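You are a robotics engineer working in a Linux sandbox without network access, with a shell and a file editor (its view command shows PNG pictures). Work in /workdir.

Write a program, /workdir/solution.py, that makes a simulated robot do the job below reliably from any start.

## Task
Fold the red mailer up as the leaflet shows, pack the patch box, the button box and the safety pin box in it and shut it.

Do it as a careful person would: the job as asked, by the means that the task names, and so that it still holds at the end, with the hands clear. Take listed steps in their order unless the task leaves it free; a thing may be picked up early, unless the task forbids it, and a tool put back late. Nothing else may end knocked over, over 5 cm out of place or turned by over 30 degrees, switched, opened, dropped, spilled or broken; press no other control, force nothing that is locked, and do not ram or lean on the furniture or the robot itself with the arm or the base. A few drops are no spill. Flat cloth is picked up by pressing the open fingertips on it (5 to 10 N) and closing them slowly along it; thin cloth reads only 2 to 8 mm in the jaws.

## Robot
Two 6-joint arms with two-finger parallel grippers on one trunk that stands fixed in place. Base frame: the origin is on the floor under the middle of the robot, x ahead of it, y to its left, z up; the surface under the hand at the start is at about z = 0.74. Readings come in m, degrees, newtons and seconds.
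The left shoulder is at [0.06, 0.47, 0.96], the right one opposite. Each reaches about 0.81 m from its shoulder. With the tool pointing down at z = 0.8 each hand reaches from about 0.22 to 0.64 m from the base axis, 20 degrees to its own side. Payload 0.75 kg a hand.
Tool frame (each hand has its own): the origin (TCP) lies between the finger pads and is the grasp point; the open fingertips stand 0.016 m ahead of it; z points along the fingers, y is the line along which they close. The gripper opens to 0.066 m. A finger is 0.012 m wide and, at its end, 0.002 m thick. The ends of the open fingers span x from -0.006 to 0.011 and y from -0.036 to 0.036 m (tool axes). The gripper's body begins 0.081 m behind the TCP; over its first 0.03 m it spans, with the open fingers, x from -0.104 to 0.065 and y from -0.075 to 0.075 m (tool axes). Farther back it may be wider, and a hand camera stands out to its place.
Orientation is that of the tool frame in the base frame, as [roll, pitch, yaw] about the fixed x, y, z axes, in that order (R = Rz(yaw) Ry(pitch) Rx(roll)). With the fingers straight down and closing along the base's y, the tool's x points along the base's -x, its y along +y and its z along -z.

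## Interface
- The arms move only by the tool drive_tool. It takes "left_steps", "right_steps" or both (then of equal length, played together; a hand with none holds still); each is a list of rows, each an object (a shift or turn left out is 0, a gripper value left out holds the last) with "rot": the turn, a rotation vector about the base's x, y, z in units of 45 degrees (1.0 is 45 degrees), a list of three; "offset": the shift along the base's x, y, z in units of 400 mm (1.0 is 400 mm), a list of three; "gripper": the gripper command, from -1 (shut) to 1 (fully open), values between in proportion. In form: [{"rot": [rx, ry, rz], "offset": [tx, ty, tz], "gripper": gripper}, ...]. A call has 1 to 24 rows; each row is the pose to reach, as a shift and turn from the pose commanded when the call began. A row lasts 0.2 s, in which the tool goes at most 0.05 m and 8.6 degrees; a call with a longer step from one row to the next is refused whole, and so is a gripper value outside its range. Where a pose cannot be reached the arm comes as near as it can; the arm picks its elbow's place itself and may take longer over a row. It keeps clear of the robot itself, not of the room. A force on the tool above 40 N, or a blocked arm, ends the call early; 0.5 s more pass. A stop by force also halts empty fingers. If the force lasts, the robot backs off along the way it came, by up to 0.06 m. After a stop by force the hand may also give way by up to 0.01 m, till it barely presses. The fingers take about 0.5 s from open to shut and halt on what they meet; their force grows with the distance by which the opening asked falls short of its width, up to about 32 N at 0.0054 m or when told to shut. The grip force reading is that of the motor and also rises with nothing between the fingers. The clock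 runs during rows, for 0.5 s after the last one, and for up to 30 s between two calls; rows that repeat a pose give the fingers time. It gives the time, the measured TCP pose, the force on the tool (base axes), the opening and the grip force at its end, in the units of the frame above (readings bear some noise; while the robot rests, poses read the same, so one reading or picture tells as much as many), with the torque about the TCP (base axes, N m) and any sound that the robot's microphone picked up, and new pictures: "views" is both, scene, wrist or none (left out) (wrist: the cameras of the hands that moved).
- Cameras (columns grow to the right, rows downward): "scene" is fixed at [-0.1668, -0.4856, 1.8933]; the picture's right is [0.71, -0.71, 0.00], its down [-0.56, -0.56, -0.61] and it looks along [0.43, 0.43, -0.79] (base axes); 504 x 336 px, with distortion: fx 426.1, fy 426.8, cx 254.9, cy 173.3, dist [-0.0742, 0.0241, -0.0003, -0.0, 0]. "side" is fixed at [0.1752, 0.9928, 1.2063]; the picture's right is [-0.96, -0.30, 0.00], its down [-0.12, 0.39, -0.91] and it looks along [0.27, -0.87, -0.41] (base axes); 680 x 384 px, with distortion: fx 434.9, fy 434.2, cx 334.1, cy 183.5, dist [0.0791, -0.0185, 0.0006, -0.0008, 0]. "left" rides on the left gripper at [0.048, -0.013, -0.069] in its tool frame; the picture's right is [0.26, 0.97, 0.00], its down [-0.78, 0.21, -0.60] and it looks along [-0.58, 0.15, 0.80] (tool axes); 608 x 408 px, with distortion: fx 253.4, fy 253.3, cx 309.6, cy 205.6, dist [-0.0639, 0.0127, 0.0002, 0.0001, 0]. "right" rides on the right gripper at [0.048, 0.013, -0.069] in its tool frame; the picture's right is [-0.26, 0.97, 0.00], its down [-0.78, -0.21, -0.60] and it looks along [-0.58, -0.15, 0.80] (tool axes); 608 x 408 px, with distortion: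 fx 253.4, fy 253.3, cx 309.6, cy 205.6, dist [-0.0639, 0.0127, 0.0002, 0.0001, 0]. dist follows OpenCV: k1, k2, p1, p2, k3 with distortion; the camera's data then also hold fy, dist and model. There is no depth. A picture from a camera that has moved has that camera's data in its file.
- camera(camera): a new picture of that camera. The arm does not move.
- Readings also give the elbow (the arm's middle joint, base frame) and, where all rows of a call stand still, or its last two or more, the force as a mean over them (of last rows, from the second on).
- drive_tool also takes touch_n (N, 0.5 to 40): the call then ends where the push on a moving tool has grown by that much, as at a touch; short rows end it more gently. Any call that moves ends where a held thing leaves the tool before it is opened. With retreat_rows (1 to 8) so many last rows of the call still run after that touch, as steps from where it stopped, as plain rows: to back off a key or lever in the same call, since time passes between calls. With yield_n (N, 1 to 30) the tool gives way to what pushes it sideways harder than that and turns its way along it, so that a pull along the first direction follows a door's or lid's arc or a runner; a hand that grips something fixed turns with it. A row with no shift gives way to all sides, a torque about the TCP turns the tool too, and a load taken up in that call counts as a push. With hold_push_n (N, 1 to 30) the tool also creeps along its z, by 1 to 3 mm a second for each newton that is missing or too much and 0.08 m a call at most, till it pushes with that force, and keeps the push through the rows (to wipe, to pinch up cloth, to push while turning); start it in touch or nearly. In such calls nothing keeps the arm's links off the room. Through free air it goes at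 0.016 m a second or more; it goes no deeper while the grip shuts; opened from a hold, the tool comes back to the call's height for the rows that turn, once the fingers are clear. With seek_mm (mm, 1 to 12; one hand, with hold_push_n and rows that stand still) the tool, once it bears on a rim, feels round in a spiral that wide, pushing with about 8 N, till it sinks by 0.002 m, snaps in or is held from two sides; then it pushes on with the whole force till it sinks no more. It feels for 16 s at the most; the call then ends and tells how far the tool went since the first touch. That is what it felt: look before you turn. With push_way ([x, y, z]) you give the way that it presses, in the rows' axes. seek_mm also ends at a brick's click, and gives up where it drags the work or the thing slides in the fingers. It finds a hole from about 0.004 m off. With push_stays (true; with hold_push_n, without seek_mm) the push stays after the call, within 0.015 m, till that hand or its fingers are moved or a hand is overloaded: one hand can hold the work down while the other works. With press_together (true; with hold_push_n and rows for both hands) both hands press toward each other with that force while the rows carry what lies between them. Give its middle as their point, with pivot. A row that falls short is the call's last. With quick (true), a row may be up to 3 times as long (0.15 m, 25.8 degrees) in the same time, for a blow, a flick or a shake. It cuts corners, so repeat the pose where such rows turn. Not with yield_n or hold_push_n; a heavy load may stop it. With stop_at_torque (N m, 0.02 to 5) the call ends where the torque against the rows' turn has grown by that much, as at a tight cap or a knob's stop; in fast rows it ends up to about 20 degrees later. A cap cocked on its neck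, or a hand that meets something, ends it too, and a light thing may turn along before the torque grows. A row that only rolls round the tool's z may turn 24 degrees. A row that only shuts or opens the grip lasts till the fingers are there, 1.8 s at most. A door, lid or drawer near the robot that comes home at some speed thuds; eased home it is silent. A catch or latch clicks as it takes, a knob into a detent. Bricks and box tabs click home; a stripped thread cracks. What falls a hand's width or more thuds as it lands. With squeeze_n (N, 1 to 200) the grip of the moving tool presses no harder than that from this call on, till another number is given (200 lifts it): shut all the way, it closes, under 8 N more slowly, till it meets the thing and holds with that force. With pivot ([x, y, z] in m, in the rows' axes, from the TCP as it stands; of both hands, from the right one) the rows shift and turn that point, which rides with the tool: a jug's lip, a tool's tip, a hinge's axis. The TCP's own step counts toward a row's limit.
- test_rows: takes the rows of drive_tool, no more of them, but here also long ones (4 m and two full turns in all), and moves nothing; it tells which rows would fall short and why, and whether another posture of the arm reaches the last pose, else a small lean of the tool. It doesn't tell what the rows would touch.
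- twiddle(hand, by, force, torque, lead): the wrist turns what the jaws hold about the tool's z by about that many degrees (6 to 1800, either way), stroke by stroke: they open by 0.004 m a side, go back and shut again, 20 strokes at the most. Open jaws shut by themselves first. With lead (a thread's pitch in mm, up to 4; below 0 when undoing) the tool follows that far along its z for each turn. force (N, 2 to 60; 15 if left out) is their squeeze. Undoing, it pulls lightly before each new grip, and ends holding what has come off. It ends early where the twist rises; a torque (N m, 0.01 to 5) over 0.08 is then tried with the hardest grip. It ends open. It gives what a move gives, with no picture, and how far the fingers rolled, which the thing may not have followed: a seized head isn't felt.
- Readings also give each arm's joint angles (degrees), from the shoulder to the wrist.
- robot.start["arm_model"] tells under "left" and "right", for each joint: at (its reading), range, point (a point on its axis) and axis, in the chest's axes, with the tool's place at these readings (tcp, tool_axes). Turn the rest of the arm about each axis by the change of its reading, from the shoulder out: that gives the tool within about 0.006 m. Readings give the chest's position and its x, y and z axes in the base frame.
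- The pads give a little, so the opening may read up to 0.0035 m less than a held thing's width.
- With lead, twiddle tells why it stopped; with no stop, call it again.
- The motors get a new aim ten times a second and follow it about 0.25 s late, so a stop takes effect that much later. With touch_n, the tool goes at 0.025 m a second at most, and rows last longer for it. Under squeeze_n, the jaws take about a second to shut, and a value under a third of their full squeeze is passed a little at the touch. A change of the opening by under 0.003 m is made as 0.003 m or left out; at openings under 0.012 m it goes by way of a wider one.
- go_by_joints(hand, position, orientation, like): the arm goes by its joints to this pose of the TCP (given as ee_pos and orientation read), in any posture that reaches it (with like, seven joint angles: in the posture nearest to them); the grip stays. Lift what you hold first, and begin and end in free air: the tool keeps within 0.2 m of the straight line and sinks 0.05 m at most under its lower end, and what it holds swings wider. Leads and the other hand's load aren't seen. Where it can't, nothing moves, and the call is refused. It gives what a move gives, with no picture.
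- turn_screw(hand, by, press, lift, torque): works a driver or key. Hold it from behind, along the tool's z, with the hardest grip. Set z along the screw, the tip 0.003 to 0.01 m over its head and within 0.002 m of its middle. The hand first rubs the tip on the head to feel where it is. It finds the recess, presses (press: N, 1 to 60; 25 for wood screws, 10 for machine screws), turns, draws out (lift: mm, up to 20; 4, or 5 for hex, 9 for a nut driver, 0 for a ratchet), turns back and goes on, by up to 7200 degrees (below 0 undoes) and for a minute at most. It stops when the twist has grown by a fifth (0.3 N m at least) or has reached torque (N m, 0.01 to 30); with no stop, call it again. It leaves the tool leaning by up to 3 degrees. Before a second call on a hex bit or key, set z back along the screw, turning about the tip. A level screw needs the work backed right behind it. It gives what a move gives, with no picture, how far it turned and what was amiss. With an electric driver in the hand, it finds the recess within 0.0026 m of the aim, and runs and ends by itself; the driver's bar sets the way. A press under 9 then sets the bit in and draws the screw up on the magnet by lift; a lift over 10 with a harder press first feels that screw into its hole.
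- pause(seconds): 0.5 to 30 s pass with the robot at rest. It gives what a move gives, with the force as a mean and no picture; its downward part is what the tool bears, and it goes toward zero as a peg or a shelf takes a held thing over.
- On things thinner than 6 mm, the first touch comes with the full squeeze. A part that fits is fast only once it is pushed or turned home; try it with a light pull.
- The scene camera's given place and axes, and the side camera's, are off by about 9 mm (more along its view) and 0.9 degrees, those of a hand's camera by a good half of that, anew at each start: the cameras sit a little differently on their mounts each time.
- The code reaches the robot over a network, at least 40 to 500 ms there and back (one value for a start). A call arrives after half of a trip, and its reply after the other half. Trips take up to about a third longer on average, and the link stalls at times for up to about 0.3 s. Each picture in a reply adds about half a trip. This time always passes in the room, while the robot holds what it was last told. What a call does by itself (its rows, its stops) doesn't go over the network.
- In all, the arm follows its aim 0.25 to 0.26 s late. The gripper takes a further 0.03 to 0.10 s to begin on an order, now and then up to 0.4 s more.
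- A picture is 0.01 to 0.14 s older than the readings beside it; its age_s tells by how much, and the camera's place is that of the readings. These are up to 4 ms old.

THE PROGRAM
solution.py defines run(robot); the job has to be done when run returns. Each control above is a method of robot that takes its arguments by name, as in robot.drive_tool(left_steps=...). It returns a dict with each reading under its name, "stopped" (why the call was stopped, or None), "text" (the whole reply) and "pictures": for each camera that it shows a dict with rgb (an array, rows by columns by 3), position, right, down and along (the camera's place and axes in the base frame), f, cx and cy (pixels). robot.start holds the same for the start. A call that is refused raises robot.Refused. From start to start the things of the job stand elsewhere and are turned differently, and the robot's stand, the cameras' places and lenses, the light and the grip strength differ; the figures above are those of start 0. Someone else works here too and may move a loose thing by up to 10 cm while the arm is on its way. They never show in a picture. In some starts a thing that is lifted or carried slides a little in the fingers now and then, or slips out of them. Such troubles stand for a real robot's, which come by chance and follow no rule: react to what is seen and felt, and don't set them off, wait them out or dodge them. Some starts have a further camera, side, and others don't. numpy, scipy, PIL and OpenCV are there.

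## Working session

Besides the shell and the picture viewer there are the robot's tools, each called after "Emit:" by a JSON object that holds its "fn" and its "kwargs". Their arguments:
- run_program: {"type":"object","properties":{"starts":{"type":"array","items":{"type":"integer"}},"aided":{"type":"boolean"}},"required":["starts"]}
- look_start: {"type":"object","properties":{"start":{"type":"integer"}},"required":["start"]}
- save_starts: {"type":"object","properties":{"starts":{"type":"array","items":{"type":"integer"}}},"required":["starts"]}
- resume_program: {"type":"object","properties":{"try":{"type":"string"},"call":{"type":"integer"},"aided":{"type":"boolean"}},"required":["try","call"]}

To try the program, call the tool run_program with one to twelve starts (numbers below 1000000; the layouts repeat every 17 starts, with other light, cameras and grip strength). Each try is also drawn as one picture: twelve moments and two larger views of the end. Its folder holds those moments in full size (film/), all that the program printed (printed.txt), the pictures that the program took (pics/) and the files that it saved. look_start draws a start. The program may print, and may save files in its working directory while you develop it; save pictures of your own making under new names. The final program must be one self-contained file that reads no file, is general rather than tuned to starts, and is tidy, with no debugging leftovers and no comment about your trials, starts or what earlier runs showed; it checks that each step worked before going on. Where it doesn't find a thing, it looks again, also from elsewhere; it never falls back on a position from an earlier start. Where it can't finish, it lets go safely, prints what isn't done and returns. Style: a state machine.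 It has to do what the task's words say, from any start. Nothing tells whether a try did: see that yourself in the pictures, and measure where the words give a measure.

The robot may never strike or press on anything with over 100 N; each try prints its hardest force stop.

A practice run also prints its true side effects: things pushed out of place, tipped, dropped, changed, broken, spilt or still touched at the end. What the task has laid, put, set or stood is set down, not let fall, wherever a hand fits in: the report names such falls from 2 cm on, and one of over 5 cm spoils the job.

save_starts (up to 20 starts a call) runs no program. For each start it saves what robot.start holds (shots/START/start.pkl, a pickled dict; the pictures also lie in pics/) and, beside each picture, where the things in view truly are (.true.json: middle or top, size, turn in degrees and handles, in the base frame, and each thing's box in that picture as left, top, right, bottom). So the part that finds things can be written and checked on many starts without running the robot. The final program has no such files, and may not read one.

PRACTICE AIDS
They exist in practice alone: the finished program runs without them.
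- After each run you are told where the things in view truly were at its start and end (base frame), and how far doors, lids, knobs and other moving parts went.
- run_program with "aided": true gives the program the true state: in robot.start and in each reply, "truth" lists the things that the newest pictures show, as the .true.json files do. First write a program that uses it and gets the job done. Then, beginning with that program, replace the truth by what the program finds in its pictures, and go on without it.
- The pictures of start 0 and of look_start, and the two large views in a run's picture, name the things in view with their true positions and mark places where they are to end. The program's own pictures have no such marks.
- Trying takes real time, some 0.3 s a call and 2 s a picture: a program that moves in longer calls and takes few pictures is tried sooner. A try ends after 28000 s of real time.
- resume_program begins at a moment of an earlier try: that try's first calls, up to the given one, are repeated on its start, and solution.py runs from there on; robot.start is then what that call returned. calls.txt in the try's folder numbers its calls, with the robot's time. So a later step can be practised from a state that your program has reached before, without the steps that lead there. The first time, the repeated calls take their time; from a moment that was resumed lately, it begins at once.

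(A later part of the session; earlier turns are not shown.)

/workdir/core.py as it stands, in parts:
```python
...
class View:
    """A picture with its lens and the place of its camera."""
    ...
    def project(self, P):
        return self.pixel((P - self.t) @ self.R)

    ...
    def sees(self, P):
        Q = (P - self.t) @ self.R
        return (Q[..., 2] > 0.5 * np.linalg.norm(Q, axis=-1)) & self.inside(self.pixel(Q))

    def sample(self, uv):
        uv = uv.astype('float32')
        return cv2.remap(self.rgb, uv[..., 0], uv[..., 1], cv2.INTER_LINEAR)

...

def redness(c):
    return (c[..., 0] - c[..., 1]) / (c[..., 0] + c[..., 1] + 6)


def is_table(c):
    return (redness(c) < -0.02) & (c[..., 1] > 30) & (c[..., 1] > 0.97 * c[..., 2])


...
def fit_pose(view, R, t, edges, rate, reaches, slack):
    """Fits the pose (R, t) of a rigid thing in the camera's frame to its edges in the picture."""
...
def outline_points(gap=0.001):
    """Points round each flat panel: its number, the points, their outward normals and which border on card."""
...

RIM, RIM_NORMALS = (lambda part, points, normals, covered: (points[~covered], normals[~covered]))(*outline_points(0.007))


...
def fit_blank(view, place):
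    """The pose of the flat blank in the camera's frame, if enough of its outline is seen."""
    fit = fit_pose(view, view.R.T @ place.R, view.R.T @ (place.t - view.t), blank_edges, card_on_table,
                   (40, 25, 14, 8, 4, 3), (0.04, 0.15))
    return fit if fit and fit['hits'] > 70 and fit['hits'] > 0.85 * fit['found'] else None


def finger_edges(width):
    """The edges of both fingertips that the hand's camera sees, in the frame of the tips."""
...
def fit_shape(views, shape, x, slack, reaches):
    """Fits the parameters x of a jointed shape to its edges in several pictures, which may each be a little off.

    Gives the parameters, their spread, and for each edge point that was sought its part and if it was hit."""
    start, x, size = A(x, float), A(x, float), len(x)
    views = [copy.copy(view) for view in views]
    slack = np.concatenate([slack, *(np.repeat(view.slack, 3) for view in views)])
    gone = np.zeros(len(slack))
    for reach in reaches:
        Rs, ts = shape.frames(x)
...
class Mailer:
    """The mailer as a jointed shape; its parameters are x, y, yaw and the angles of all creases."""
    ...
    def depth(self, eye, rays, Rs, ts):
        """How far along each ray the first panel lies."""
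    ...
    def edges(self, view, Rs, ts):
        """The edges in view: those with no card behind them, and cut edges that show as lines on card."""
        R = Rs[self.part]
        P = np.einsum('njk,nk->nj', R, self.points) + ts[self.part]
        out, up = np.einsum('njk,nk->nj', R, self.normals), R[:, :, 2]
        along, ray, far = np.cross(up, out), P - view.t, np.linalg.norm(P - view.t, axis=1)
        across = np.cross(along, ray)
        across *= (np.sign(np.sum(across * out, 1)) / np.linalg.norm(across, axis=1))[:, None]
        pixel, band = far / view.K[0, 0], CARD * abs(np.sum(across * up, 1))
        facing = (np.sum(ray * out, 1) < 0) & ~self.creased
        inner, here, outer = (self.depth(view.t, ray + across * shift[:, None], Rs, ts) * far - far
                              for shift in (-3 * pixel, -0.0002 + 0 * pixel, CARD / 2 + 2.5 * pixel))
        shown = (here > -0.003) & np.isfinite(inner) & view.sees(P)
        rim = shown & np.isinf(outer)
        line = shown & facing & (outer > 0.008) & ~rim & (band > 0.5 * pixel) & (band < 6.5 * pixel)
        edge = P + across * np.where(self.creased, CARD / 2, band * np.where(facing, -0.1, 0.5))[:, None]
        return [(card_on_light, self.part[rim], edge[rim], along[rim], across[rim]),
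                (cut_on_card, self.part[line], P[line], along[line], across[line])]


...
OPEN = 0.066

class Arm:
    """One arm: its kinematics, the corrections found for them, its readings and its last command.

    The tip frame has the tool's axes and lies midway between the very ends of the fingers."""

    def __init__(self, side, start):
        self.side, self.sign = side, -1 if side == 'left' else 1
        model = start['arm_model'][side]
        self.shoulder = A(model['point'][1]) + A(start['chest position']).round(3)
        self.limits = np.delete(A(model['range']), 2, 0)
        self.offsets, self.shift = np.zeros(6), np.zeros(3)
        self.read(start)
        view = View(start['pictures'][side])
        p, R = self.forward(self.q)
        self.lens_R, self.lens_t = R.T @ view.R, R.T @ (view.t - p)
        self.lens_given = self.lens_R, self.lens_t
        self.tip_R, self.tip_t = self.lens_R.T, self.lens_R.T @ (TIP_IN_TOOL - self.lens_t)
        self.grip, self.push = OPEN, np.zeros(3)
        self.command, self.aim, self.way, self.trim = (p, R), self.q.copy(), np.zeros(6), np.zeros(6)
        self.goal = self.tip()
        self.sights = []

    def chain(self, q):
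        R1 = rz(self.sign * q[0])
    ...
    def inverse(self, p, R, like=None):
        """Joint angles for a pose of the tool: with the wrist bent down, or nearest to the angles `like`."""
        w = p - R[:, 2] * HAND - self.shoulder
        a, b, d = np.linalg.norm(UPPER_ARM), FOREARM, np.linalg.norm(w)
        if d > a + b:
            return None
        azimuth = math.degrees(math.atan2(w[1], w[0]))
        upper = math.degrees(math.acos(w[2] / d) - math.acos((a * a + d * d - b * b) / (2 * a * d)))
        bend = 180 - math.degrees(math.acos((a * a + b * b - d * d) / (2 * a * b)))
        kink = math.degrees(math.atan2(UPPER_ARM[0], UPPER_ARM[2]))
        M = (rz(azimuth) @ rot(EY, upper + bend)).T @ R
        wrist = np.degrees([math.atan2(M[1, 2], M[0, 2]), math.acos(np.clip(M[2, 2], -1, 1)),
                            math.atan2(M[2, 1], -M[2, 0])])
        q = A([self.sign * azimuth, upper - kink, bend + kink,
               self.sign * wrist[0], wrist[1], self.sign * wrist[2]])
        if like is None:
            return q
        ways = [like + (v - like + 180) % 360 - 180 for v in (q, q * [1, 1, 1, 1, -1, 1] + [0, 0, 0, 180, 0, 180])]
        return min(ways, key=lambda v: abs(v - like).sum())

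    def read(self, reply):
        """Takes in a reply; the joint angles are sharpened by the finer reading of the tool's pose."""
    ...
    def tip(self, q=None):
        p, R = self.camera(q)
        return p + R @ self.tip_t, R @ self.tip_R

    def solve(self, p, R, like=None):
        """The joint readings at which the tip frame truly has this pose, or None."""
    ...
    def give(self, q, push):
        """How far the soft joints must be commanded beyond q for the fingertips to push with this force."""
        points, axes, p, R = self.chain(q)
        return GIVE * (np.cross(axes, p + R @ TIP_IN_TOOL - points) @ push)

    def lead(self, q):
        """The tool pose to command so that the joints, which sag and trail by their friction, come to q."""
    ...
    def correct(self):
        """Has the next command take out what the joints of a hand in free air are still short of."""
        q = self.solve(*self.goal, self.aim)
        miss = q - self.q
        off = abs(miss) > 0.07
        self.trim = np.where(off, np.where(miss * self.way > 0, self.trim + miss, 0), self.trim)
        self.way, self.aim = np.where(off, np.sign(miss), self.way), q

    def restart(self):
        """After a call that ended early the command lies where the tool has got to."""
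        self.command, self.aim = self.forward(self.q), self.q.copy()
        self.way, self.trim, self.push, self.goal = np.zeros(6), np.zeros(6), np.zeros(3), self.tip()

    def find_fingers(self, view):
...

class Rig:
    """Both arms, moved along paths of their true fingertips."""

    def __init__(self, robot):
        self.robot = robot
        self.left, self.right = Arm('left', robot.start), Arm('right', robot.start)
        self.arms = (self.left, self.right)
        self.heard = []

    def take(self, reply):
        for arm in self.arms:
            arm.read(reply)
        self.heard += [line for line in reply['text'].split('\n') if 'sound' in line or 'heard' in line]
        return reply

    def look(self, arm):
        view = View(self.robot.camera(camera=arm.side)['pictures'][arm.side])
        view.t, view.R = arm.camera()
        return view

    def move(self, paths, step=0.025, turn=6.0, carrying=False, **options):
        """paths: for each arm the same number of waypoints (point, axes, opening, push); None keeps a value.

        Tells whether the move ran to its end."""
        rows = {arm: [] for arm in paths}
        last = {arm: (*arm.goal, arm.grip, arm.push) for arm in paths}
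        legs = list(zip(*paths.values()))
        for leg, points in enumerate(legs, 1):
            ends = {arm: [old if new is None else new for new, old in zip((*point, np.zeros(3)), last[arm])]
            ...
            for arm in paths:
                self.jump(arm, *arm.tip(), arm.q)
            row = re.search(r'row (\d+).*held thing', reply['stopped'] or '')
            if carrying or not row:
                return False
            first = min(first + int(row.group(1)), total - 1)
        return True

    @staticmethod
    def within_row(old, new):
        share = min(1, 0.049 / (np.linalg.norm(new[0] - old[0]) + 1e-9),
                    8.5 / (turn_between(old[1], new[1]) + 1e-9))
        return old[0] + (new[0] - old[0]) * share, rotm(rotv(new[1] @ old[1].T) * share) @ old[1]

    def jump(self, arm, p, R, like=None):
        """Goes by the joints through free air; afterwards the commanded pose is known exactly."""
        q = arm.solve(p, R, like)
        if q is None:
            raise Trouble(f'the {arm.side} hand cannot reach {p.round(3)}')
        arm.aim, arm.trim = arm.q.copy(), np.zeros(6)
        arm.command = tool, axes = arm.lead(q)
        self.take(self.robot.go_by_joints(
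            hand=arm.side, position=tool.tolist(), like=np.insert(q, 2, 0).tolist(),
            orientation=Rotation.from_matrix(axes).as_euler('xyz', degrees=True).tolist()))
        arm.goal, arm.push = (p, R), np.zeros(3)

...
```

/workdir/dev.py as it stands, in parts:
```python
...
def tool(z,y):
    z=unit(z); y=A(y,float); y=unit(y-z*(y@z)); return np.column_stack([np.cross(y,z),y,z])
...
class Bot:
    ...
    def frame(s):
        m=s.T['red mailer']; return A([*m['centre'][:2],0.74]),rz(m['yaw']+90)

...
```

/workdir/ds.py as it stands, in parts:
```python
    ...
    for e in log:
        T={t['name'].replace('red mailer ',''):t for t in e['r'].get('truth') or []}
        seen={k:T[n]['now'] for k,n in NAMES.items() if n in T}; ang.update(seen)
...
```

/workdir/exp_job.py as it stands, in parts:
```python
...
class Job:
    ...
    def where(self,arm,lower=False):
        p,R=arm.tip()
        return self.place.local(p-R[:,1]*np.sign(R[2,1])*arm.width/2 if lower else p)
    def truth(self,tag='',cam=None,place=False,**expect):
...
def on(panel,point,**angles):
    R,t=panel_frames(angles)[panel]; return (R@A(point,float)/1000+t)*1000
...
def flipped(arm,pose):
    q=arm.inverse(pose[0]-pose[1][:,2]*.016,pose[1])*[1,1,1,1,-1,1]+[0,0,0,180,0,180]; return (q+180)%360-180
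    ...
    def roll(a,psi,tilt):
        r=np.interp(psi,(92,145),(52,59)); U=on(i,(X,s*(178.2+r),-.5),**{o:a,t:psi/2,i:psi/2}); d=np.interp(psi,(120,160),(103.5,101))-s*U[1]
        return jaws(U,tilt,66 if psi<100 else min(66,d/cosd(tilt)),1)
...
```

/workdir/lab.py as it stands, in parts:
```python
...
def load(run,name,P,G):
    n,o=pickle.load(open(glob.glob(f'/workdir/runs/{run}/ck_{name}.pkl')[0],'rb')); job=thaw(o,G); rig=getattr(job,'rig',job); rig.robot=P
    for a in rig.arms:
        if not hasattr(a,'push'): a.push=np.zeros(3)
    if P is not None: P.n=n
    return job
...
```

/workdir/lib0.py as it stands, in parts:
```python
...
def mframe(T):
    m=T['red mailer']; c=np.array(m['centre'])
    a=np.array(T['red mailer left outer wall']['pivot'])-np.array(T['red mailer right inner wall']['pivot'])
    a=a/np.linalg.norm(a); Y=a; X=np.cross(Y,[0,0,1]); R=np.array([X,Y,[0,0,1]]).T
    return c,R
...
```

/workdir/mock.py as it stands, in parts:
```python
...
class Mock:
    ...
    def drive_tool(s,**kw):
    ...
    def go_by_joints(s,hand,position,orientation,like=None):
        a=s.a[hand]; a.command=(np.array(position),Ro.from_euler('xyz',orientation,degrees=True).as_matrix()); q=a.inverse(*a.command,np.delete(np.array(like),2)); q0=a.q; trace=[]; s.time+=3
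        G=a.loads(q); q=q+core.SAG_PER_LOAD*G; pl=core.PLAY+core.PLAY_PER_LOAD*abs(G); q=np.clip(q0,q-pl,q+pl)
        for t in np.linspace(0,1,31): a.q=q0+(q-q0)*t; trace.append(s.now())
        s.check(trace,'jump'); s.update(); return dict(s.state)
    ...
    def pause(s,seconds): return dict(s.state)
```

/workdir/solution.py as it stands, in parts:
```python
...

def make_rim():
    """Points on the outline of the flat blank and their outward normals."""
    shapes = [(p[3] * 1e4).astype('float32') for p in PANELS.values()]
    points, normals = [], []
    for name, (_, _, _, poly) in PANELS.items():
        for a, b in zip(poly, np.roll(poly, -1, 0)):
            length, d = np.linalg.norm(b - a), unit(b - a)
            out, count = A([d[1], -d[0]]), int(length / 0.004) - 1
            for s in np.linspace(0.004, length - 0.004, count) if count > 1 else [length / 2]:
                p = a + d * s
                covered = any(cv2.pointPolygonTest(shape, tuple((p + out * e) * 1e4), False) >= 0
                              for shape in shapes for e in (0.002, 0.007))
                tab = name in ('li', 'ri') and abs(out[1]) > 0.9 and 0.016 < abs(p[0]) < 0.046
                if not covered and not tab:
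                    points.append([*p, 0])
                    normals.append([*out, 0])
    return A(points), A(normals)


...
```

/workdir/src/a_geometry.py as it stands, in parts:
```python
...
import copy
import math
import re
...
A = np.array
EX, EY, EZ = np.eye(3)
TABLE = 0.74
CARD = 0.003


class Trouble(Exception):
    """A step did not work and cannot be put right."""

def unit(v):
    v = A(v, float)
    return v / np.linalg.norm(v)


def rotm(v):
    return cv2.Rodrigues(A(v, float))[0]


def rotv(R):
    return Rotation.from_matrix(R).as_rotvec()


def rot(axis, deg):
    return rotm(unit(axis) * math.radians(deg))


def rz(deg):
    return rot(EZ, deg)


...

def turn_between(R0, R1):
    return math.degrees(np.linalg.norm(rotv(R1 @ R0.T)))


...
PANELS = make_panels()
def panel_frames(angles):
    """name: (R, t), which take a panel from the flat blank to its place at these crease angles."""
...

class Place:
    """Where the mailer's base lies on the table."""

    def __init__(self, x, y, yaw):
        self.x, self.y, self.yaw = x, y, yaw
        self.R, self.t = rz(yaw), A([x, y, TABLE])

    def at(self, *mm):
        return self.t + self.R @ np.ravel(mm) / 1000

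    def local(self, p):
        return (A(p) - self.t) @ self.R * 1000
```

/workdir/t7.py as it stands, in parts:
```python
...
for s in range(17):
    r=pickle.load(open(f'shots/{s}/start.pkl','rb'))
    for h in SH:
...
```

View /workdir/v/a.png

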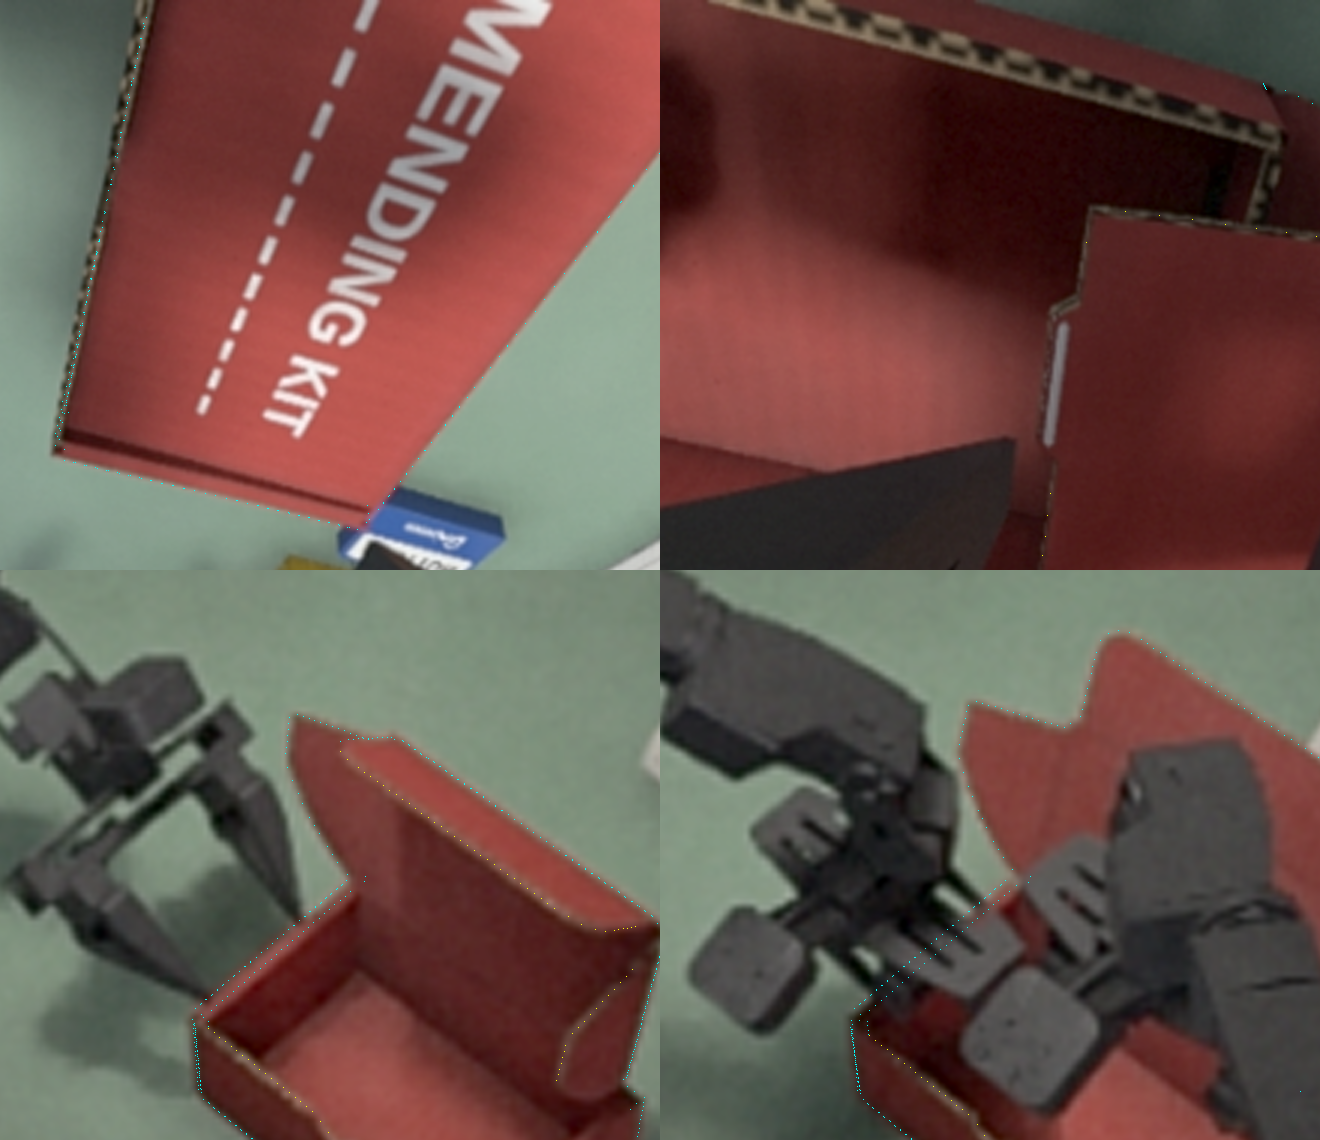

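```bash
cd /workdir && python - <<'E'
s=open('src/b2_models.py').read()
s=s.replace('''        inner, here, outer = (self.depth(view.t, ray + across * shift[:, None], Rs, ts) * far - far
                              for shift in (-3 * pixel, -0.0002 + 0 * pixel, CARD / 2 + 2.5 * pixel))
''','''        inner, here, close, outer = (self.depth(view.t, ray + across * (gap + k * pixel)[:, None], Rs, ts) * far - far
                                     for gap, k in ((0, -3), (-0.0002, 0), (0.0006, 0), (CARD / 2, 2.5)))
        outer = np.minimum(close, outer)
''')
s+='''class Carton:
    """One of the small boxes as a shape; its parameters are its place, its yaw and its pitch."""

    def __init__(self, name, size, paint):
        self.name, self.size, self.paint = name, A(size) / 1000, paint
        self.centre, self.yaw, self.pitch = None, 0.0, 0.0

    def frames(self, x):
        return A([rz(x[3]) @ rot(EY, x[4])]), A([x[:3]])

    def edges(self, view, Rs, ts):
        """The edges of its silhouette."""
        eye, half, found = (view.t - ts[0]) @ Rs[0], self.size / 2, []
        for i, j, k in ((0, 1, 2), (1, 2, 0), (2, 0, 1)):
            for a, b in ((1, 1), (1, -1), (-1, 1), (-1, -1)):
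                if (a * eye[j] > half[j]) != (b * eye[k] > half[k]):
                    out = a * np.eye(3)[j] + b * np.eye(3)[k]
                    for s in np.arange(0.003 - half[i], half[i] - 0.002, 0.003):
                        found.append((out * half + s * np.eye(3)[i], np.eye(3)[i], out))
        P, along, out = (A(column) @ Rs[0].T for column in zip(*found))
        seen = view.sees(P + ts[0])
        return [(self.on_ground, np.zeros(seen.sum(), int), P[seen] + ts[0], along[seen], out[seen])]

    def on_ground(self, c):
        """Rates each step of the profiles c as a change from this box to the table or to card."""
        own = self.paint(c)
        ground, inside = (is_table(c) | is_card(c)) & ~own, own | is_white(c)
        ok = (inside[:, :-14] | inside[:, 2:-12] | inside[:, 4:-10]) & ground[:, 12:-2] & ground[:, 14:]
        tint = c / (c.sum(2, keepdims=True) + 12)
        score = np.where(ok, abs(tint[:, 5:-9] - tint[:, 9:-5]).sum(2), -9)
        beyond = tint[np.arange(len(c)), score.argmax(1) + 13]
        return score, 500 * abs(tint - beyond[:, None]).sum(2)

    def footprint(self, centre=None, yaw=None, margin=(0, 0)):
        """Points that cover its outline from above."""
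        centre, yaw = (self.centre, self.yaw) if centre is None else (centre, yaw)
        x, y = self.size[:2] / 2 + margin
        grid = np.stack(np.meshgrid(np.linspace(-x, x, 9), np.linspace(-y, y, 5), [0]), -1).reshape(-1, 3)
        return centre + grid @ rz(yaw).T

    def covers(self, P, margin=(0, 0)):
        """Which of the points lie over or under it."""
        return np.all(abs((P - self.centre) @ rz(self.yaw))[..., :2] < self.size[:2] / 2 + margin, -1)

    def fit(self, views, centre, yaw, far=0.008, held=False):
        """Takes the pose that the pictures show near the given one, if they show the box there."""
        x, spread, _, hit = fit_shape(views, self, [*centre, yaw, self.pitch if held else 0],
                                      [far, far, far if held else 0.0007, 8, 10 if held else 0.3],
                                      (far, far * 0.6, 0.003, 0.002))
        if hit.sum() < (20 if held else 35) or max(spread[:2]) > 0.003:
            return False
        self.centre, self.yaw, self.pitch = x[:3], x[3], x[4]
        return True

    def find(self, views, height=0.0):
        """Searches the pictures for it, lying flat at this height over the table."""
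        top = TABLE + height + self.size[2]
        own, other = np.zeros((2, *GRID.shape[:2]), 'float32')
        for view in views:
            c = from_above(view, top)
            paint = self.paint(c)
            own += paint
            other += 0.5 * is_white(c) - ((is_table(c) | is_card(c)) & ~paint)
        half = self.size[:2] / 2
        for _ in range(3):
            score, centre, yaw = best_match(own + other, lambda P: np.where(
                np.all(abs(P) < half, -1), 1, -0.5 * np.all(abs(P) < half + 0.012, -1)), 0.07, range(0, 180, 6),
                cv2.blur(own, (9, 9)) > 0.15)
            if centre is None:
                break
            if self.fit(views, [*centre, top - self.size[2] / 2], yaw):
                return True
            own[np.linalg.norm(GRID - centre, axis=2) < 0.05] = 0
        return False


def from_above(view, height=TABLE):
    """The colours that a picture shows on a level plane, cell by cell; black where it does not see."""
    P = np.dstack([GRID, np.full(GRID.shape[:2], height)])
    steep = view.t[2] - height > 0.4 * np.linalg.norm(P - view.t, axis=2)
    return view.sample(view.project(P)) * (view.sees(P) & steep)[..., None]


def best_match(evidence, template, radius, yaws, allowed=True):
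    """The score, the place and the yaw at which a template agrees best with the evidence on the grid."""
    span = np.arange(-round(radius / CELL), round(radius / CELL) + 1) * CELL
    P, best = np.stack(np.meshgrid(span, span, indexing='ij'), -1), (0, None, None)
    for yaw in yaws:
        kernel = template(P @ rz(yaw)[:2, :2]).astype('float32')
        score = cv2.filter2D(evidence.astype('float32'), -1, kernel, borderType=cv2.BORDER_CONSTANT) * allowed
        if score.max() > best[0]:
            best = score.max(), GRID[np.unravel_index(score.argmax(), score.shape)], yaw
    return best


def under_mailer(P, names=PANELS, margin=0.0):
    """Which of the points, given in metres in the mailer's frame, lie on these panels of the flat blank."""
    within = np.zeros(P.shape[:-1], bool)
    for name, hull in zip(Mailer.names, Mailer.hulls):
        if name in names:
            out = A([unit(d) for d in np.roll(hull, -1, 0) - hull])[:, ::-1] * [1, -1]
            within |= np.all(P[..., :2] @ out.T < np.sum(out * hull, 1) + margin, -1)
    return within


def find_blank(views):
    """Searches the pictures for the flat blank."""
    evidence = sum(is_card(c) * 1.0 - is_table(c) for c in map(from_above, views))
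    score, centre, yaw = best_match(evidence, lambda P: under_mailer(P, margin=0.001), 0.33, range(-180, 180, 4))
    return Place(*centre, yaw) if score * CELL ** 2 > 0.04 else None


def bare_table(view):
    """The cells of the grid in which a picture shows the table's own colour."""
    c = cv2.blur(from_above(view), (2, 2))
    tint, green = c / (c.sum(2, keepdims=True) + 1e-6) - 1 / 3, is_table(c)
    if green.sum() < 500:
        return green & False
    usual = np.median(tint[green], 0)
    return green & (np.linalg.norm(tint - usual, axis=2) < 0.55 * np.linalg.norm(usual))


def cells(grid, P):
    """The values of a grid at these points."""
    i, j = np.moveaxis(np.round((P[..., :2] - GRID[0, 0]) / CELL).astype(int), -1, 0)
    return grid[np.clip(i, 0, grid.shape[0] - 1), np.clip(j, 0, grid.shape[1] - 1)]


def make_cartons():
    return [Carton('patch box', (95, 52, 16), is_yellow), Carton('button box', (70, 46, 16), is_blue),
            Carton('safety pin box', (60, 40, 16), is_green)]


'''
open('src/b2_models.py','w').write(s)
v=open('src/b1_vision.py').read()
v=v.replace('''def redness(c):
    return (c[..., 0] - c[..., 1]) / (c[..., 0] + c[..., 1] + 6)
''','''def excess(c, i, j):
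    """By what share the colours c hold more of channel i than of channel j."""
    return (c[..., i] - c[..., j]) / (c[..., i] + c[..., j] + 6)


def redness(c):
    return excess(c, 0, 1)


def is_card(c):
    return (redness(c) > 0.2) & (excess(c, 1, 2) < 0.2)


def is_yellow(c):
    return (excess(c, 1, 2) > 0.3) & (redness(c) > 0) & (redness(c) < 0.24)


def is_blue(c):
    return (excess(c, 2, 0) > 0.22) & (excess(c, 2, 1) > 0.13)


def is_green(c):
    return (redness(c) < -0.36) & (excess(c, 1, 2) > 0.1)


def is_white(c):
    return (c.min(-1) > 0.8 * c.max(-1)) & (c.min(-1) > 80) & (redness(c) > -0.045)
''')
open('src/b1_vision.py','w').write(v)
g=open('src/a_geometry.py').read()
g=g.replace("CARD = 0.003\n","CARD = 0.003\nCELL = 0.004\nGRID = np.stack(np.meshgrid(np.arange(0.15, 0.9, CELL), np.arange(-0.6, 0.8, CELL), indexing='ij'), -1)\n")
open('src/a_geometry.py','w').write(g)
E
cat src/*.py > core.py; python t1.py | tail -1; cat > t3.py <<'E'
import pickle,time,lib0,lab
from core import *
ims=[]
for s in range(17):
    S=pickle.load(open(f'shots/{s}/start.pkl','rb')); T=lib0.truth(s); V={k:View(p) for k,p in S['pictures'].items()}; t=time.time()
    pl=find_blank([V['scene'],V['left'],V['right']]); m=T['red mailer']; line='%d blank %s %.1fs '%(s,A([(pl.x-m['centre'][0])*1e3,(pl.y-m['centre'][1])*1e3,pl.yaw-m['yaw']-90]).round(),time.time()-t)
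    for k in ('left','right','scene'):
        f=fit_blank(V[k],pl); line+=' %s:%s'%(k[0],f and f['hits'])
        if f: V[k].R=lib0.mframe(T)[1]@f['R'].T if 'red mailer left outer wall' in T and 'red mailer right inner wall' in T and 0 else rz(m['yaw']+90)@f['R'].T; V[k].t=A([*m['centre'][:2],TABLE])-V[k].R@f['t']
    for a in ('left','right'): arm=Arm(a,S); line+=' '+str(int(arm.find_fingers(View(S['pictures'][a]))))
    for c in make_cartons():
        ok=c.find([V['right']]); b=T[c.name]; line+=' %s'%(np.append((c.centre-b['centre'])[:2]*1e3,(c.yaw-b['yaw']+90)%180-90).round() if ok else None)
    print(line); free=sum(bare_table(V[k])*1 for k in ('left','right','scene')); ims.append((free*85).astype('uint8')[::-1,::-1])
ims+=[ims[0]*0]*3; cv2.imwrite('v/a.png',np.vstack([np.hstack(ims[i:i+4]) for i in range(0,20,4)]))
E
python t3.py
```

```text
[ 0.86  1.12 -0.17  0.86  1.  ] [0.66 0.49 0.19 0.14 0.  ] [2.03 2.29 0.7  1.36 1.  ]
0 blank [-7. -2.  0.] 1.5s  l:278 r:None s:243 1 1 [14. -5.  2.] [13. -7.  3.] None
1 blank [-8.  1.  1.] 1.5s  l:263 r:None s:354 1 1 [ 0. -8.  4.] [ -3. -12.   5.] None
2 blank [-7. -2. -2.] 1.7s  l:319 r:None s:353 1 1 [-13. -15.  -4.] [ -8. -10.  -4.] None
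3 blank [3. 8. 1.] 1.5s  l:330 r:None s:354 1 1 [-9. 13.  1.] [-12.  12.   1.] None
4 blank [ 9. -8.  2.] 1.6s  l:273 r:None s:266 1 1 [-5. -8.  1.] None None
5 blank [ 4.  1. -1.] 1.6s  l:230 r:76 s:255 1 1 [3. 1. 0.] None [ 3. -0. -5.]
6 blank [ 0. 18.  0.] 1.6s  l:348 r:None s:275 1 1 [  5. -21.   0.] [  5. -17.   0.] None
7 blank [-1.  3. -1.] 1.6s  l:286 r:None s:282 1 1 [-0.  0. -2.] [-3.  4. -1.] None
8 blank [4. 9. 1.] 1.6s  l:344 r:83 s:360 1 1 [ 2.  1. -1.] [ 2.  3. -1.] None
9 blank [ 1. -6.  2.] 1.7s  l:232 r:None s:357 1 1 [-6. -6. -1.] [-5. -3. -4.] [-3. -7.  4.]
10 blank [12.  6. -1.] 1.7s  l:234 r:None s:208 1 1 [25.  4.  4.] [24.  0.  3.] None
11 blank [ 5.  7. -1.] 2.6s  l:304 r:None s:361 1 1 [-7. 11.  3.] [-7.  5.  4.] None
12 blank [ -5. -10.  -4.] 2.1s  l:340 r:None s:358 1 1 [-15.  -3.   1.] [-16.  -3.   1.] None
13 blank [  1. -13.  -1.] 1.5s  l:339 r:None s:249 1 1 [ 1. -8.  4.] [  2. -13.   4.] None
14 blank [-28.  -2.   0.] 1.6s  l:336 r:None s:312 1 1 [-15.  27.  -2.] [-17.  27.  -0.] None
15 blank [ 7.  4. -2.] 1.6s  l:268 r:74 s:260 1 1 [-0.  0. -0.] [ 1.  1. -0.] None
16 blank [-12.   5.   2.] 1.6s  l:275 r:112 s:312 1 1 [-1.  1. -0.] [-1.  1. -0.] None
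```

View /workdir/v/a.png

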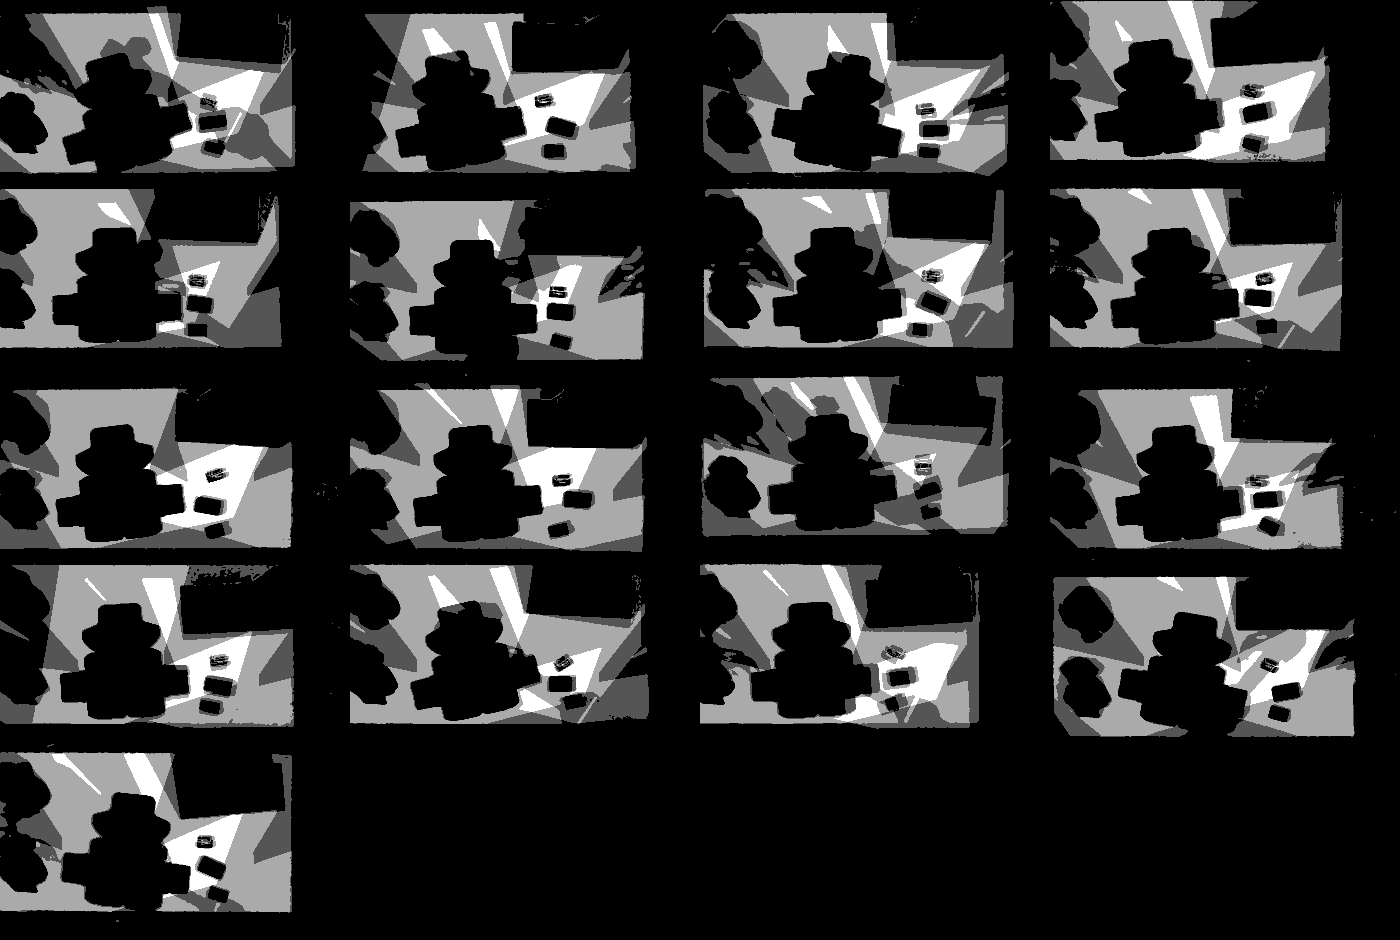

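```bash
cd /workdir && cat > t4.py <<'E'
import pickle,json,lib0,lab
from core import *
rows=[[],[],[]]
for s in range(17):
    S=pickle.load(open(f'shots/{s}/start.pkl','rb')); im=S['pictures']['right']['rgb']; T={t['name']:t for t in json.load(open(f'shots/{s}/pics/000_right.true.json'))['things']}; line=''
    for row,n in zip(rows,('safety pin box','button box','patch box')):
        k=[k for k in T[n] if 'box' in k][0]; l,t,r,b=T[n][k]; u,v=int((l+r)/2),int((t+b)/2); p=np.pad(im,((60,60),(60,60),(0,0)))[v+15:v+105,u+15:u+105]; row.append(p[...,::-1])
        if n[0]=='s':
            c=p.astype('float32').reshape(-1,3); c=c[c[:,1]>25]; r_=redness(c); tab=np.median(c[is_table(c)],0); g=c[r_<np.percentile(r_,3)].mean(0); w=c[c.min(1)>np.percentile(c.min(1),98)].mean(0)
            line+='table %s %.2f  green %s %.2f %.2f white %s'%(tab.round(),redness(tab),g.round(),redness(g),excess(g,1,2),w.round())
    print(s,line)
cv2.imwrite('v/a.png',np.vstack([np.hstack(r) for r in rows]))
E
python t4.py
```

```text
0 table [ 87. 111.  93.] -0.12  green [33. 74. 48.] -0.36 0.20 white [196. 199. 188.]
1 table [74. 95. 83.] -0.12  green [21. 53. 35.] -0.40 0.19 white [167. 170. 166.]
2 table [78. 91. 71.] -0.07  green [26. 59. 34.] -0.36 0.26 white [166. 160. 141.]
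3 table [111. 132. 109.] -0.08  green [39. 81. 52.] -0.34 0.21 white [251. 245. 230.]
4 table [79. 96. 80.] -0.09  green [27. 62. 38.] -0.37 0.22 white [184. 180. 169.]
5 table [ 80. 101.  88.] -0.11  green [29. 70. 46.] -0.39 0.20 white [185. 189. 183.]
6 table [73. 90. 77.] -0.10  green [29. 60. 40.] -0.33 0.19 white [175. 175. 168.]
7 table [ 88. 109.  97.] -0.10  green [32. 73. 49.] -0.37 0.18 white [211. 209. 206.]
8 table [ 88. 107.  84.] -0.09  green [36. 82. 49.] -0.37 0.24 white [208. 207. 186.]
9 table [ 99. 124. 105.] -0.11  green [32. 75. 49.] -0.38 0.20 white [223. 226. 216.]
10 table [63. 78. 65.] -0.10  green [26. 59. 38.] -0.36 0.21 white [154. 154. 145.]
11 table [69. 90. 75.] -0.13  green [25. 60. 39.] -0.39 0.20 white [161. 167. 158.]
12 table [ 82. 101.  90.] -0.10  green [31. 66. 45.] -0.34 0.17 white [195. 194. 191.]
13 table [79. 96. 78.] -0.09  green [31. 68. 43.] -0.36 0.22 white [180. 177. 163.]
14 table [100. 114.  89.] -0.06  green [37. 71. 41.] -0.30 0.25 white [234. 217. 195.]
15 table [ 93. 110.  86.] -0.08  green [35. 77. 43.] -0.36 0.26 white [217. 214. 190.]
16 table [ 88. 110.  90.] -0.11  green [35. 75. 48.] -0.34 0.21 white [210. 210. 195.]
```

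View /workdir/v/a.png

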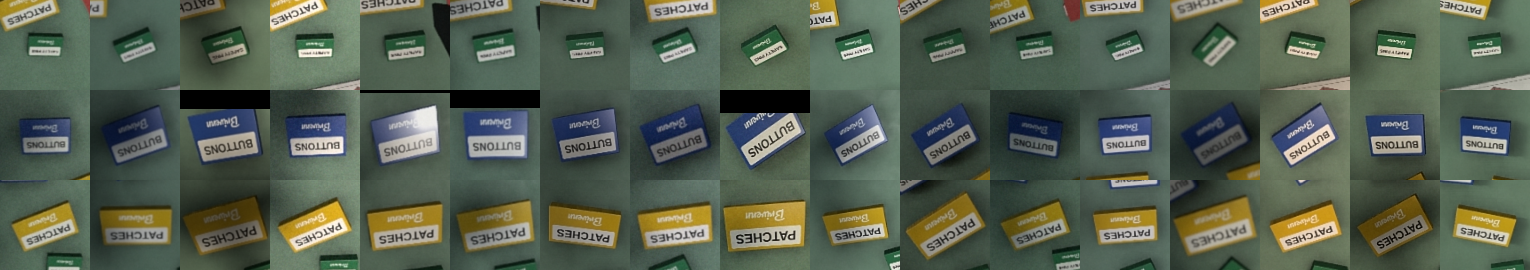

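```bash
cd /workdir && python - <<'E'
v=open('src/b1_vision.py').read()
v=v.replace("(excess(c, 2, 0) > 0.22) & (excess(c, 2, 1) > 0.13)","(excess(c, 2, 0) > 0.1) & (excess(c, 2, 1) > 0.08)").replace("(redness(c) < -0.36) & (excess(c, 1, 2) > 0.1)","(redness(c) < -0.21) & (excess(c, 1, 2) > 0.1)").replace("0.8 * c.max(-1)","0.76 * c.max(-1)")
v=v.replace('''RIM, RIM_NORMALS = (lambda part, points, normals, covered: (points[~covered], normals[~covered]))(*outline_points(0.007))
''','''def make_rim():
    _, points, normals, covered = outline_points(0.007)
    return points[~covered], normals[~covered]


RIM, RIM_NORMALS = make_rim()
''')
open('src/b1_vision.py','w').write(v)

g=open('src/a_geometry.py').read()
g=g.replace('''def unit(v):''','''class Stopped(Exception):
    """A move of this arm ended early."""

    def __init__(self, arm, why):
        super().__init__(why)
        self.arm = arm


def unit(v):''',1)
g=g.replace('''class Place:''','''def on(panel, point, angles):
    """Where a point of the flat blank comes to lie when it goes with this panel."""
    R, t = panel_frames(angles)[panel]
    return R @ A(point, float) + t * 1000


class Place:''')
g=g.replace('''        return (A(p) - self.t) @ self.R * 1000
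''','''        return (A(p) - self.t) @ self.R * 1000

    def toward(self, other, share, turn=None):
        return Place(*(self.t + (other.t - self.t) * share)[:2],
                     self.yaw + wrap(other.yaw - self.yaw) * (share if turn is None else turn))

    def near(self, other, metres, degrees):
        return np.linalg.norm(self.t - other.t) < metres and abs(wrap(self.yaw - other.yaw)) < degrees
''')
g=g.replace('''def turn_between''','''def wrap(a, period=360):
    return (a + period / 2) % period - period / 2


def turn_between''')
open('src/a_geometry.py','w').write(g)

c=open('src/c_arm.py').read()
c=c.replace('''class Arm:
    """One arm: its kinematics, the corrections found for them, its readings and its last command.

    The tip frame has the tool's axes and lies midway between the very ends of the fingers."""
''','''class SceneCamera:
    """The fixed camera and the correction found for its place."""

    side, q, slack, blur = 'scene', None, (0.0004, 0.0004), (3e-4, 2e-4)
    doubts = A([0.01] * 3 + [0.015] * 3)

    def __init__(self, start):
        view = View(start['pictures']['scene'])
        self.given = self.t, self.R = view.t, view.R
        self.sights = []

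    def adjust(self, v):
        self.t, self.R = self.given[0] + v[:3], rotm(v[3:]) @ self.given[1]

    def camera(self, q=None):
        return self.t, self.R


class Arm:
    """One arm: its kinematics, the corrections found for them, its readings and its last command.

    The tip frame has the tool's axes and lies midway between the very ends of the fingers."""

    slack, blur = (0.0007, 0.003), (3e-4, 1e-3)
    doubts = A([0.7, 0.7, 0.8, 2.0, 2.0, 4.0] + [0.002] * 3 + [0.005] * 3 + [0.01] * 3)
''')
c=c.replace("        self.sights = []\n\n    def chain","""        self.sights, self.finger_fits = [], []

    def adjust(self, v):
        self.offsets, self.shift = v[:6], v[6:9]
        self.lens_t, self.lens_R = self.lens_given[1] + v[9:12], rotm(v[12:]) @ self.lens_given[0]

    def chain""")
c=c.replace("like + (v - like + 180) % 360 - 180 for v in (q, q * [1, 1, 1, 1, -1, 1] + [0, 0, 0, 180, 0, 180])]","like + wrap(v - like) for v in (q, flipped(q))]")
c=c.replace("class SceneCamera:",'''def flipped(q):
    """The joint angles that give the same pose with the wrist bent the other way."""
    return wrap(q * [1, 1, 1, 1, -1, 1] + [0, 0, 0, 180, 0, 180])


class SceneCamera:''')
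a=c.index('    def restart(self)'); b=c.index('class Rig:')
c=c[:a]+'''    def reaches(self, poses):
        """Whether the hand can go through these poses in turn, well away from its limits and a straight wrist."""
        q = None
        for p, R, *_ in poses:
            q = self.solve(p, R, q)
            if q is None or q[1] > 64 or q[2] < 28 or abs(q[4]) < 12 or abs(q[5]) > 168:
                return False
        return True

    def find_fingers(self, view):
        """Finds where the fingertips lie before the hand's camera."""
        fit = fit_pose(view, self.tip_R, self.tip_t, lambda eye: finger_edges(self.width), finger_on_light,
                       (40, 25, 12, 6, 3), (0.005, 0.01))
        if fit and fit['hits'] > 55:
            self.finger_fits.append(np.append(fit['t'], rotv(fit['R'] @ self.lens_given[0])))
            usual = np.median(self.finger_fits, 0)
            self.tip_R, self.tip_t = rotm(usual[3:]) @ self.lens_given[0].T, usual[:3]
            self.goal = self.tip(self.aim)


def calibrate(eyes, places):
    """Fits joint offsets, camera mounts and the blank's places to all sights of the flat blank.

    Gives the places and by how much the sights still disagree."""
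    cuts = np.cumsum([len(eye.doubts) for eye in eyes])

    def apply(x):
        *own, rest = np.split(x, cuts)
        for eye, v in zip(eyes, own):
            eye.adjust(v * eye.doubts)
        return [Place(p.x + v[0] / 100, p.y + v[1] / 100, p.yaw + v[2]) for p, v in zip(places, rest.reshape(-1, 3))]

    def misses(x):
        moved, out = apply(x), [x[:cuts[-1]], x[cuts[-1]:] / 10]
        for eye in eyes:
            for q, index, fit, root in eye.sights:
                t, R = eye.camera(q)
                dR = R.T @ moved[index].R @ fit['R'].T
                out.append(root @ np.append(R.T @ (moved[index].t - t) - dR @ fit['t'], rotv(dR)))
        return np.concatenate(out)

    best = least_squares(misses, np.zeros(cuts[-1] + 3 * len(places)), loss='soft_l1', f_scale=2, max_nfev=12)
    return apply(best.x), math.sqrt(np.mean(best.fun[len(best.x):] ** 2))


def sight(eye, view, place, index):
    """Notes how this camera sees the flat blank, for the calibration."""
    fit = fit_blank(view, place)
    if fit:
        spread = np.linalg.inv(fit['info']) * 0.8 ** 2 + np.diag(np.repeat(eye.blur, 3) ** 2)
        eye.sights.append((eye.q, index, fit, np.linalg.cholesky(np.linalg.inv(spread)).T))
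    return fit


def hand_points(gap):
    """Points on the fingers and the body of a hand, in its tip frame."""
    points = [(x, s * (gap * 500 + y), -d) for d in range(0, 98, 6) for s in (1, -1)
              for x in np.linspace(-4.9 - 0.357 * d, 4.9 + 0.205 * d, 5) for y in (0.097 * d, 2.3 + 0.415 * d)]
    for low, high in (((-32, -77, -127), (32, 77, -97)), ((-104, -22, -150), (-30, 22, -97)),
                      ((32, -28, -115), (65, 28, -85))):
        points += itertools.product(*(np.linspace(a, b, (b - a) // 9 + 2) for a, b in zip(low, high)))
    return A(points) / 1000


'''+c[b:]
c=c.replace('''        self.heard = []

    def take(self, reply):
        for arm in self.arms:
            arm.read(reply)
        self.heard += [line for line in reply['text'].split('\\n') if 'sound' in line or 'heard' in line]
        return reply

    def look(self, arm):
        view = View(self.robot.camera(camera=arm.side)['pictures'][arm.side])
        view.t, view.R = arm.camera()
        return view
''','''        self.clicks = 0

    def take(self, reply):
        for arm in self.arms:
            arm.read(reply)
        self.clicks += sum(line.count('click') for line in reply['text'].split('\\n') if 'heard' in line)
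        return reply

    def wait(self, seconds):
        self.take(self.robot.pause(seconds=seconds))

    def look(self, *eyes):
        self.wait(0.5)
        views = [View(self.robot.camera(camera=eye.side)['pictures'][eye.side]) for eye in eyes]
        for eye, view in zip(eyes, views):
            (view.t, view.R), view.slack = eye.camera(), eye.slack
        return views
''')
a=c.index('    def move(self, paths'); b=c.index('    @staticmethod')
c=c[:a]+'''    def move(self, arm, *path, step=0.025, turn=6.0, carrying=False, **options):
        """Goes through waypoints (point, axes, opening, push); None keeps a value, and no push is none."""
        rows, last = [], (*arm.goal, arm.grip, arm.push)
        for leg, point in enumerate(path, 1):
            p0, R0, grip0, push0 = last
            p, R, grip, push = last = [old if new is None else new for new, old in zip((*point, np.zeros(3)), last)]
            count = math.ceil(max(1, np.linalg.norm(p - p0) / step, turn_between(R0, R) / turn,
                                  np.linalg.norm(push - push0) / 6) - 1e-3)
            shares = np.arange(1, count + 1) / count
            if leg == len(path):
                shares = np.append(shares[:-1], 1 - A([0.45, 0.15, 0]) / count)
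            for s in shares:
                pose = p0 + (p - p0) * s, rotm(rotv(R @ R0.T) * s) @ R0
                q = arm.solve(*pose, rows[-1][1] if rows else arm.aim)
                if q is None:
                    raise Stopped(arm, f'the {arm.side} hand cannot reach {pose[0].round(3)}')
                rows.append((pose, q, grip0 + (grip - grip0) * s, push0 + (push - push0) * s))
        first, size = 0, math.ceil(len(rows) / math.ceil(len(rows) / 24))
        while first < len(rows):
            (p0, R0), steps = arm.command, []
            for arm.goal, q, arm.grip, arm.push in rows[first:first + size]:
                arm.command = p, R = self.within_row(arm.command, arm.lead(q + arm.give(q, arm.push)))
                steps.append(dict(offset=((p - p0) / 0.4).tolist(), rot=(rotv(R @ R0.T) / math.radians(45)).tolist(),
                                  gripper=float(np.clip(2 * arm.grip / OPEN - 1, -1, 1))))
            reply = self.take(self.robot.drive_tool(**{arm.side + '_steps': steps}, **options))
            if not reply['stopped'] and 'short by' not in reply['text']:
                first += size
                continue
            row = re.search(r'row (\\d+).*held thing', reply['stopped'] or '')
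            self.jump(arm, arm.tip(), arm.q)
            if carrying or not row:
                raise Stopped(arm, reply['stopped'] or f'the {arm.side} hand fell short')
            first = min(first + int(row.group(1)), len(rows) - 1)

'''+c[b:]
a=c.index('    def jump(self')
c=c[:a]+'''    def jump(self, arm, pose, like=None):
        """Goes by the joints through free air; afterwards the commanded pose is known exactly."""
        q = arm.solve(*pose[:2], like)
        if q is None:
            raise Trouble(f'the {arm.side} hand cannot reach {pose[0].round(3)}')
        arm.aim, arm.trim = arm.q.copy(), np.zeros(6)
        arm.command = tool, axes = arm.lead(q)
        self.take(self.robot.go_by_joints(
            hand=arm.side, position=tool.tolist(), like=np.insert(q, 2, 0).tolist(),
            orientation=Rotation.from_matrix(axes).as_euler('xyz', degrees=True).tolist()))
        arm.goal, arm.push = tuple(pose[:2]), np.zeros(3)

    def settle(self, arm):
        """Takes out what is left of the error of a hand that hangs in free air."""
        for _ in range(3):
            p, R = arm.tip()
            if np.linalg.norm(p - arm.goal[0]) < 0.001 and turn_between(R, arm.goal[1]) < 1.2:
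                return
            arm.correct()
            self.move(arm, (None, None, None))


'''
open('src/c_arm.py','w').write(c)
g=open('src/a_geometry.py').read().replace('import math','import itertools\nimport math'); open('src/a_geometry.py','w').write(g)
E
cat src/*.py > core.py; python t3.py | cut -d' ' -f1,12- | cut -c1-110
```

```text
Traceback (most recent call last):
  File "/workdir/t3.py", line 10, in <module>
    for a in ('left','right'): arm=Arm(a,S); line+=' '+str(int(arm.find_fingers(View(S['pictures'][a]))))
                                                           ~~~^^^^^^^^^^^^^^^^^^^^^^^^^^^^^^^^^^^^^^^^^^
TypeError: int() argument must be a string, a bytes-like object or a real number, not 'NoneType'
```

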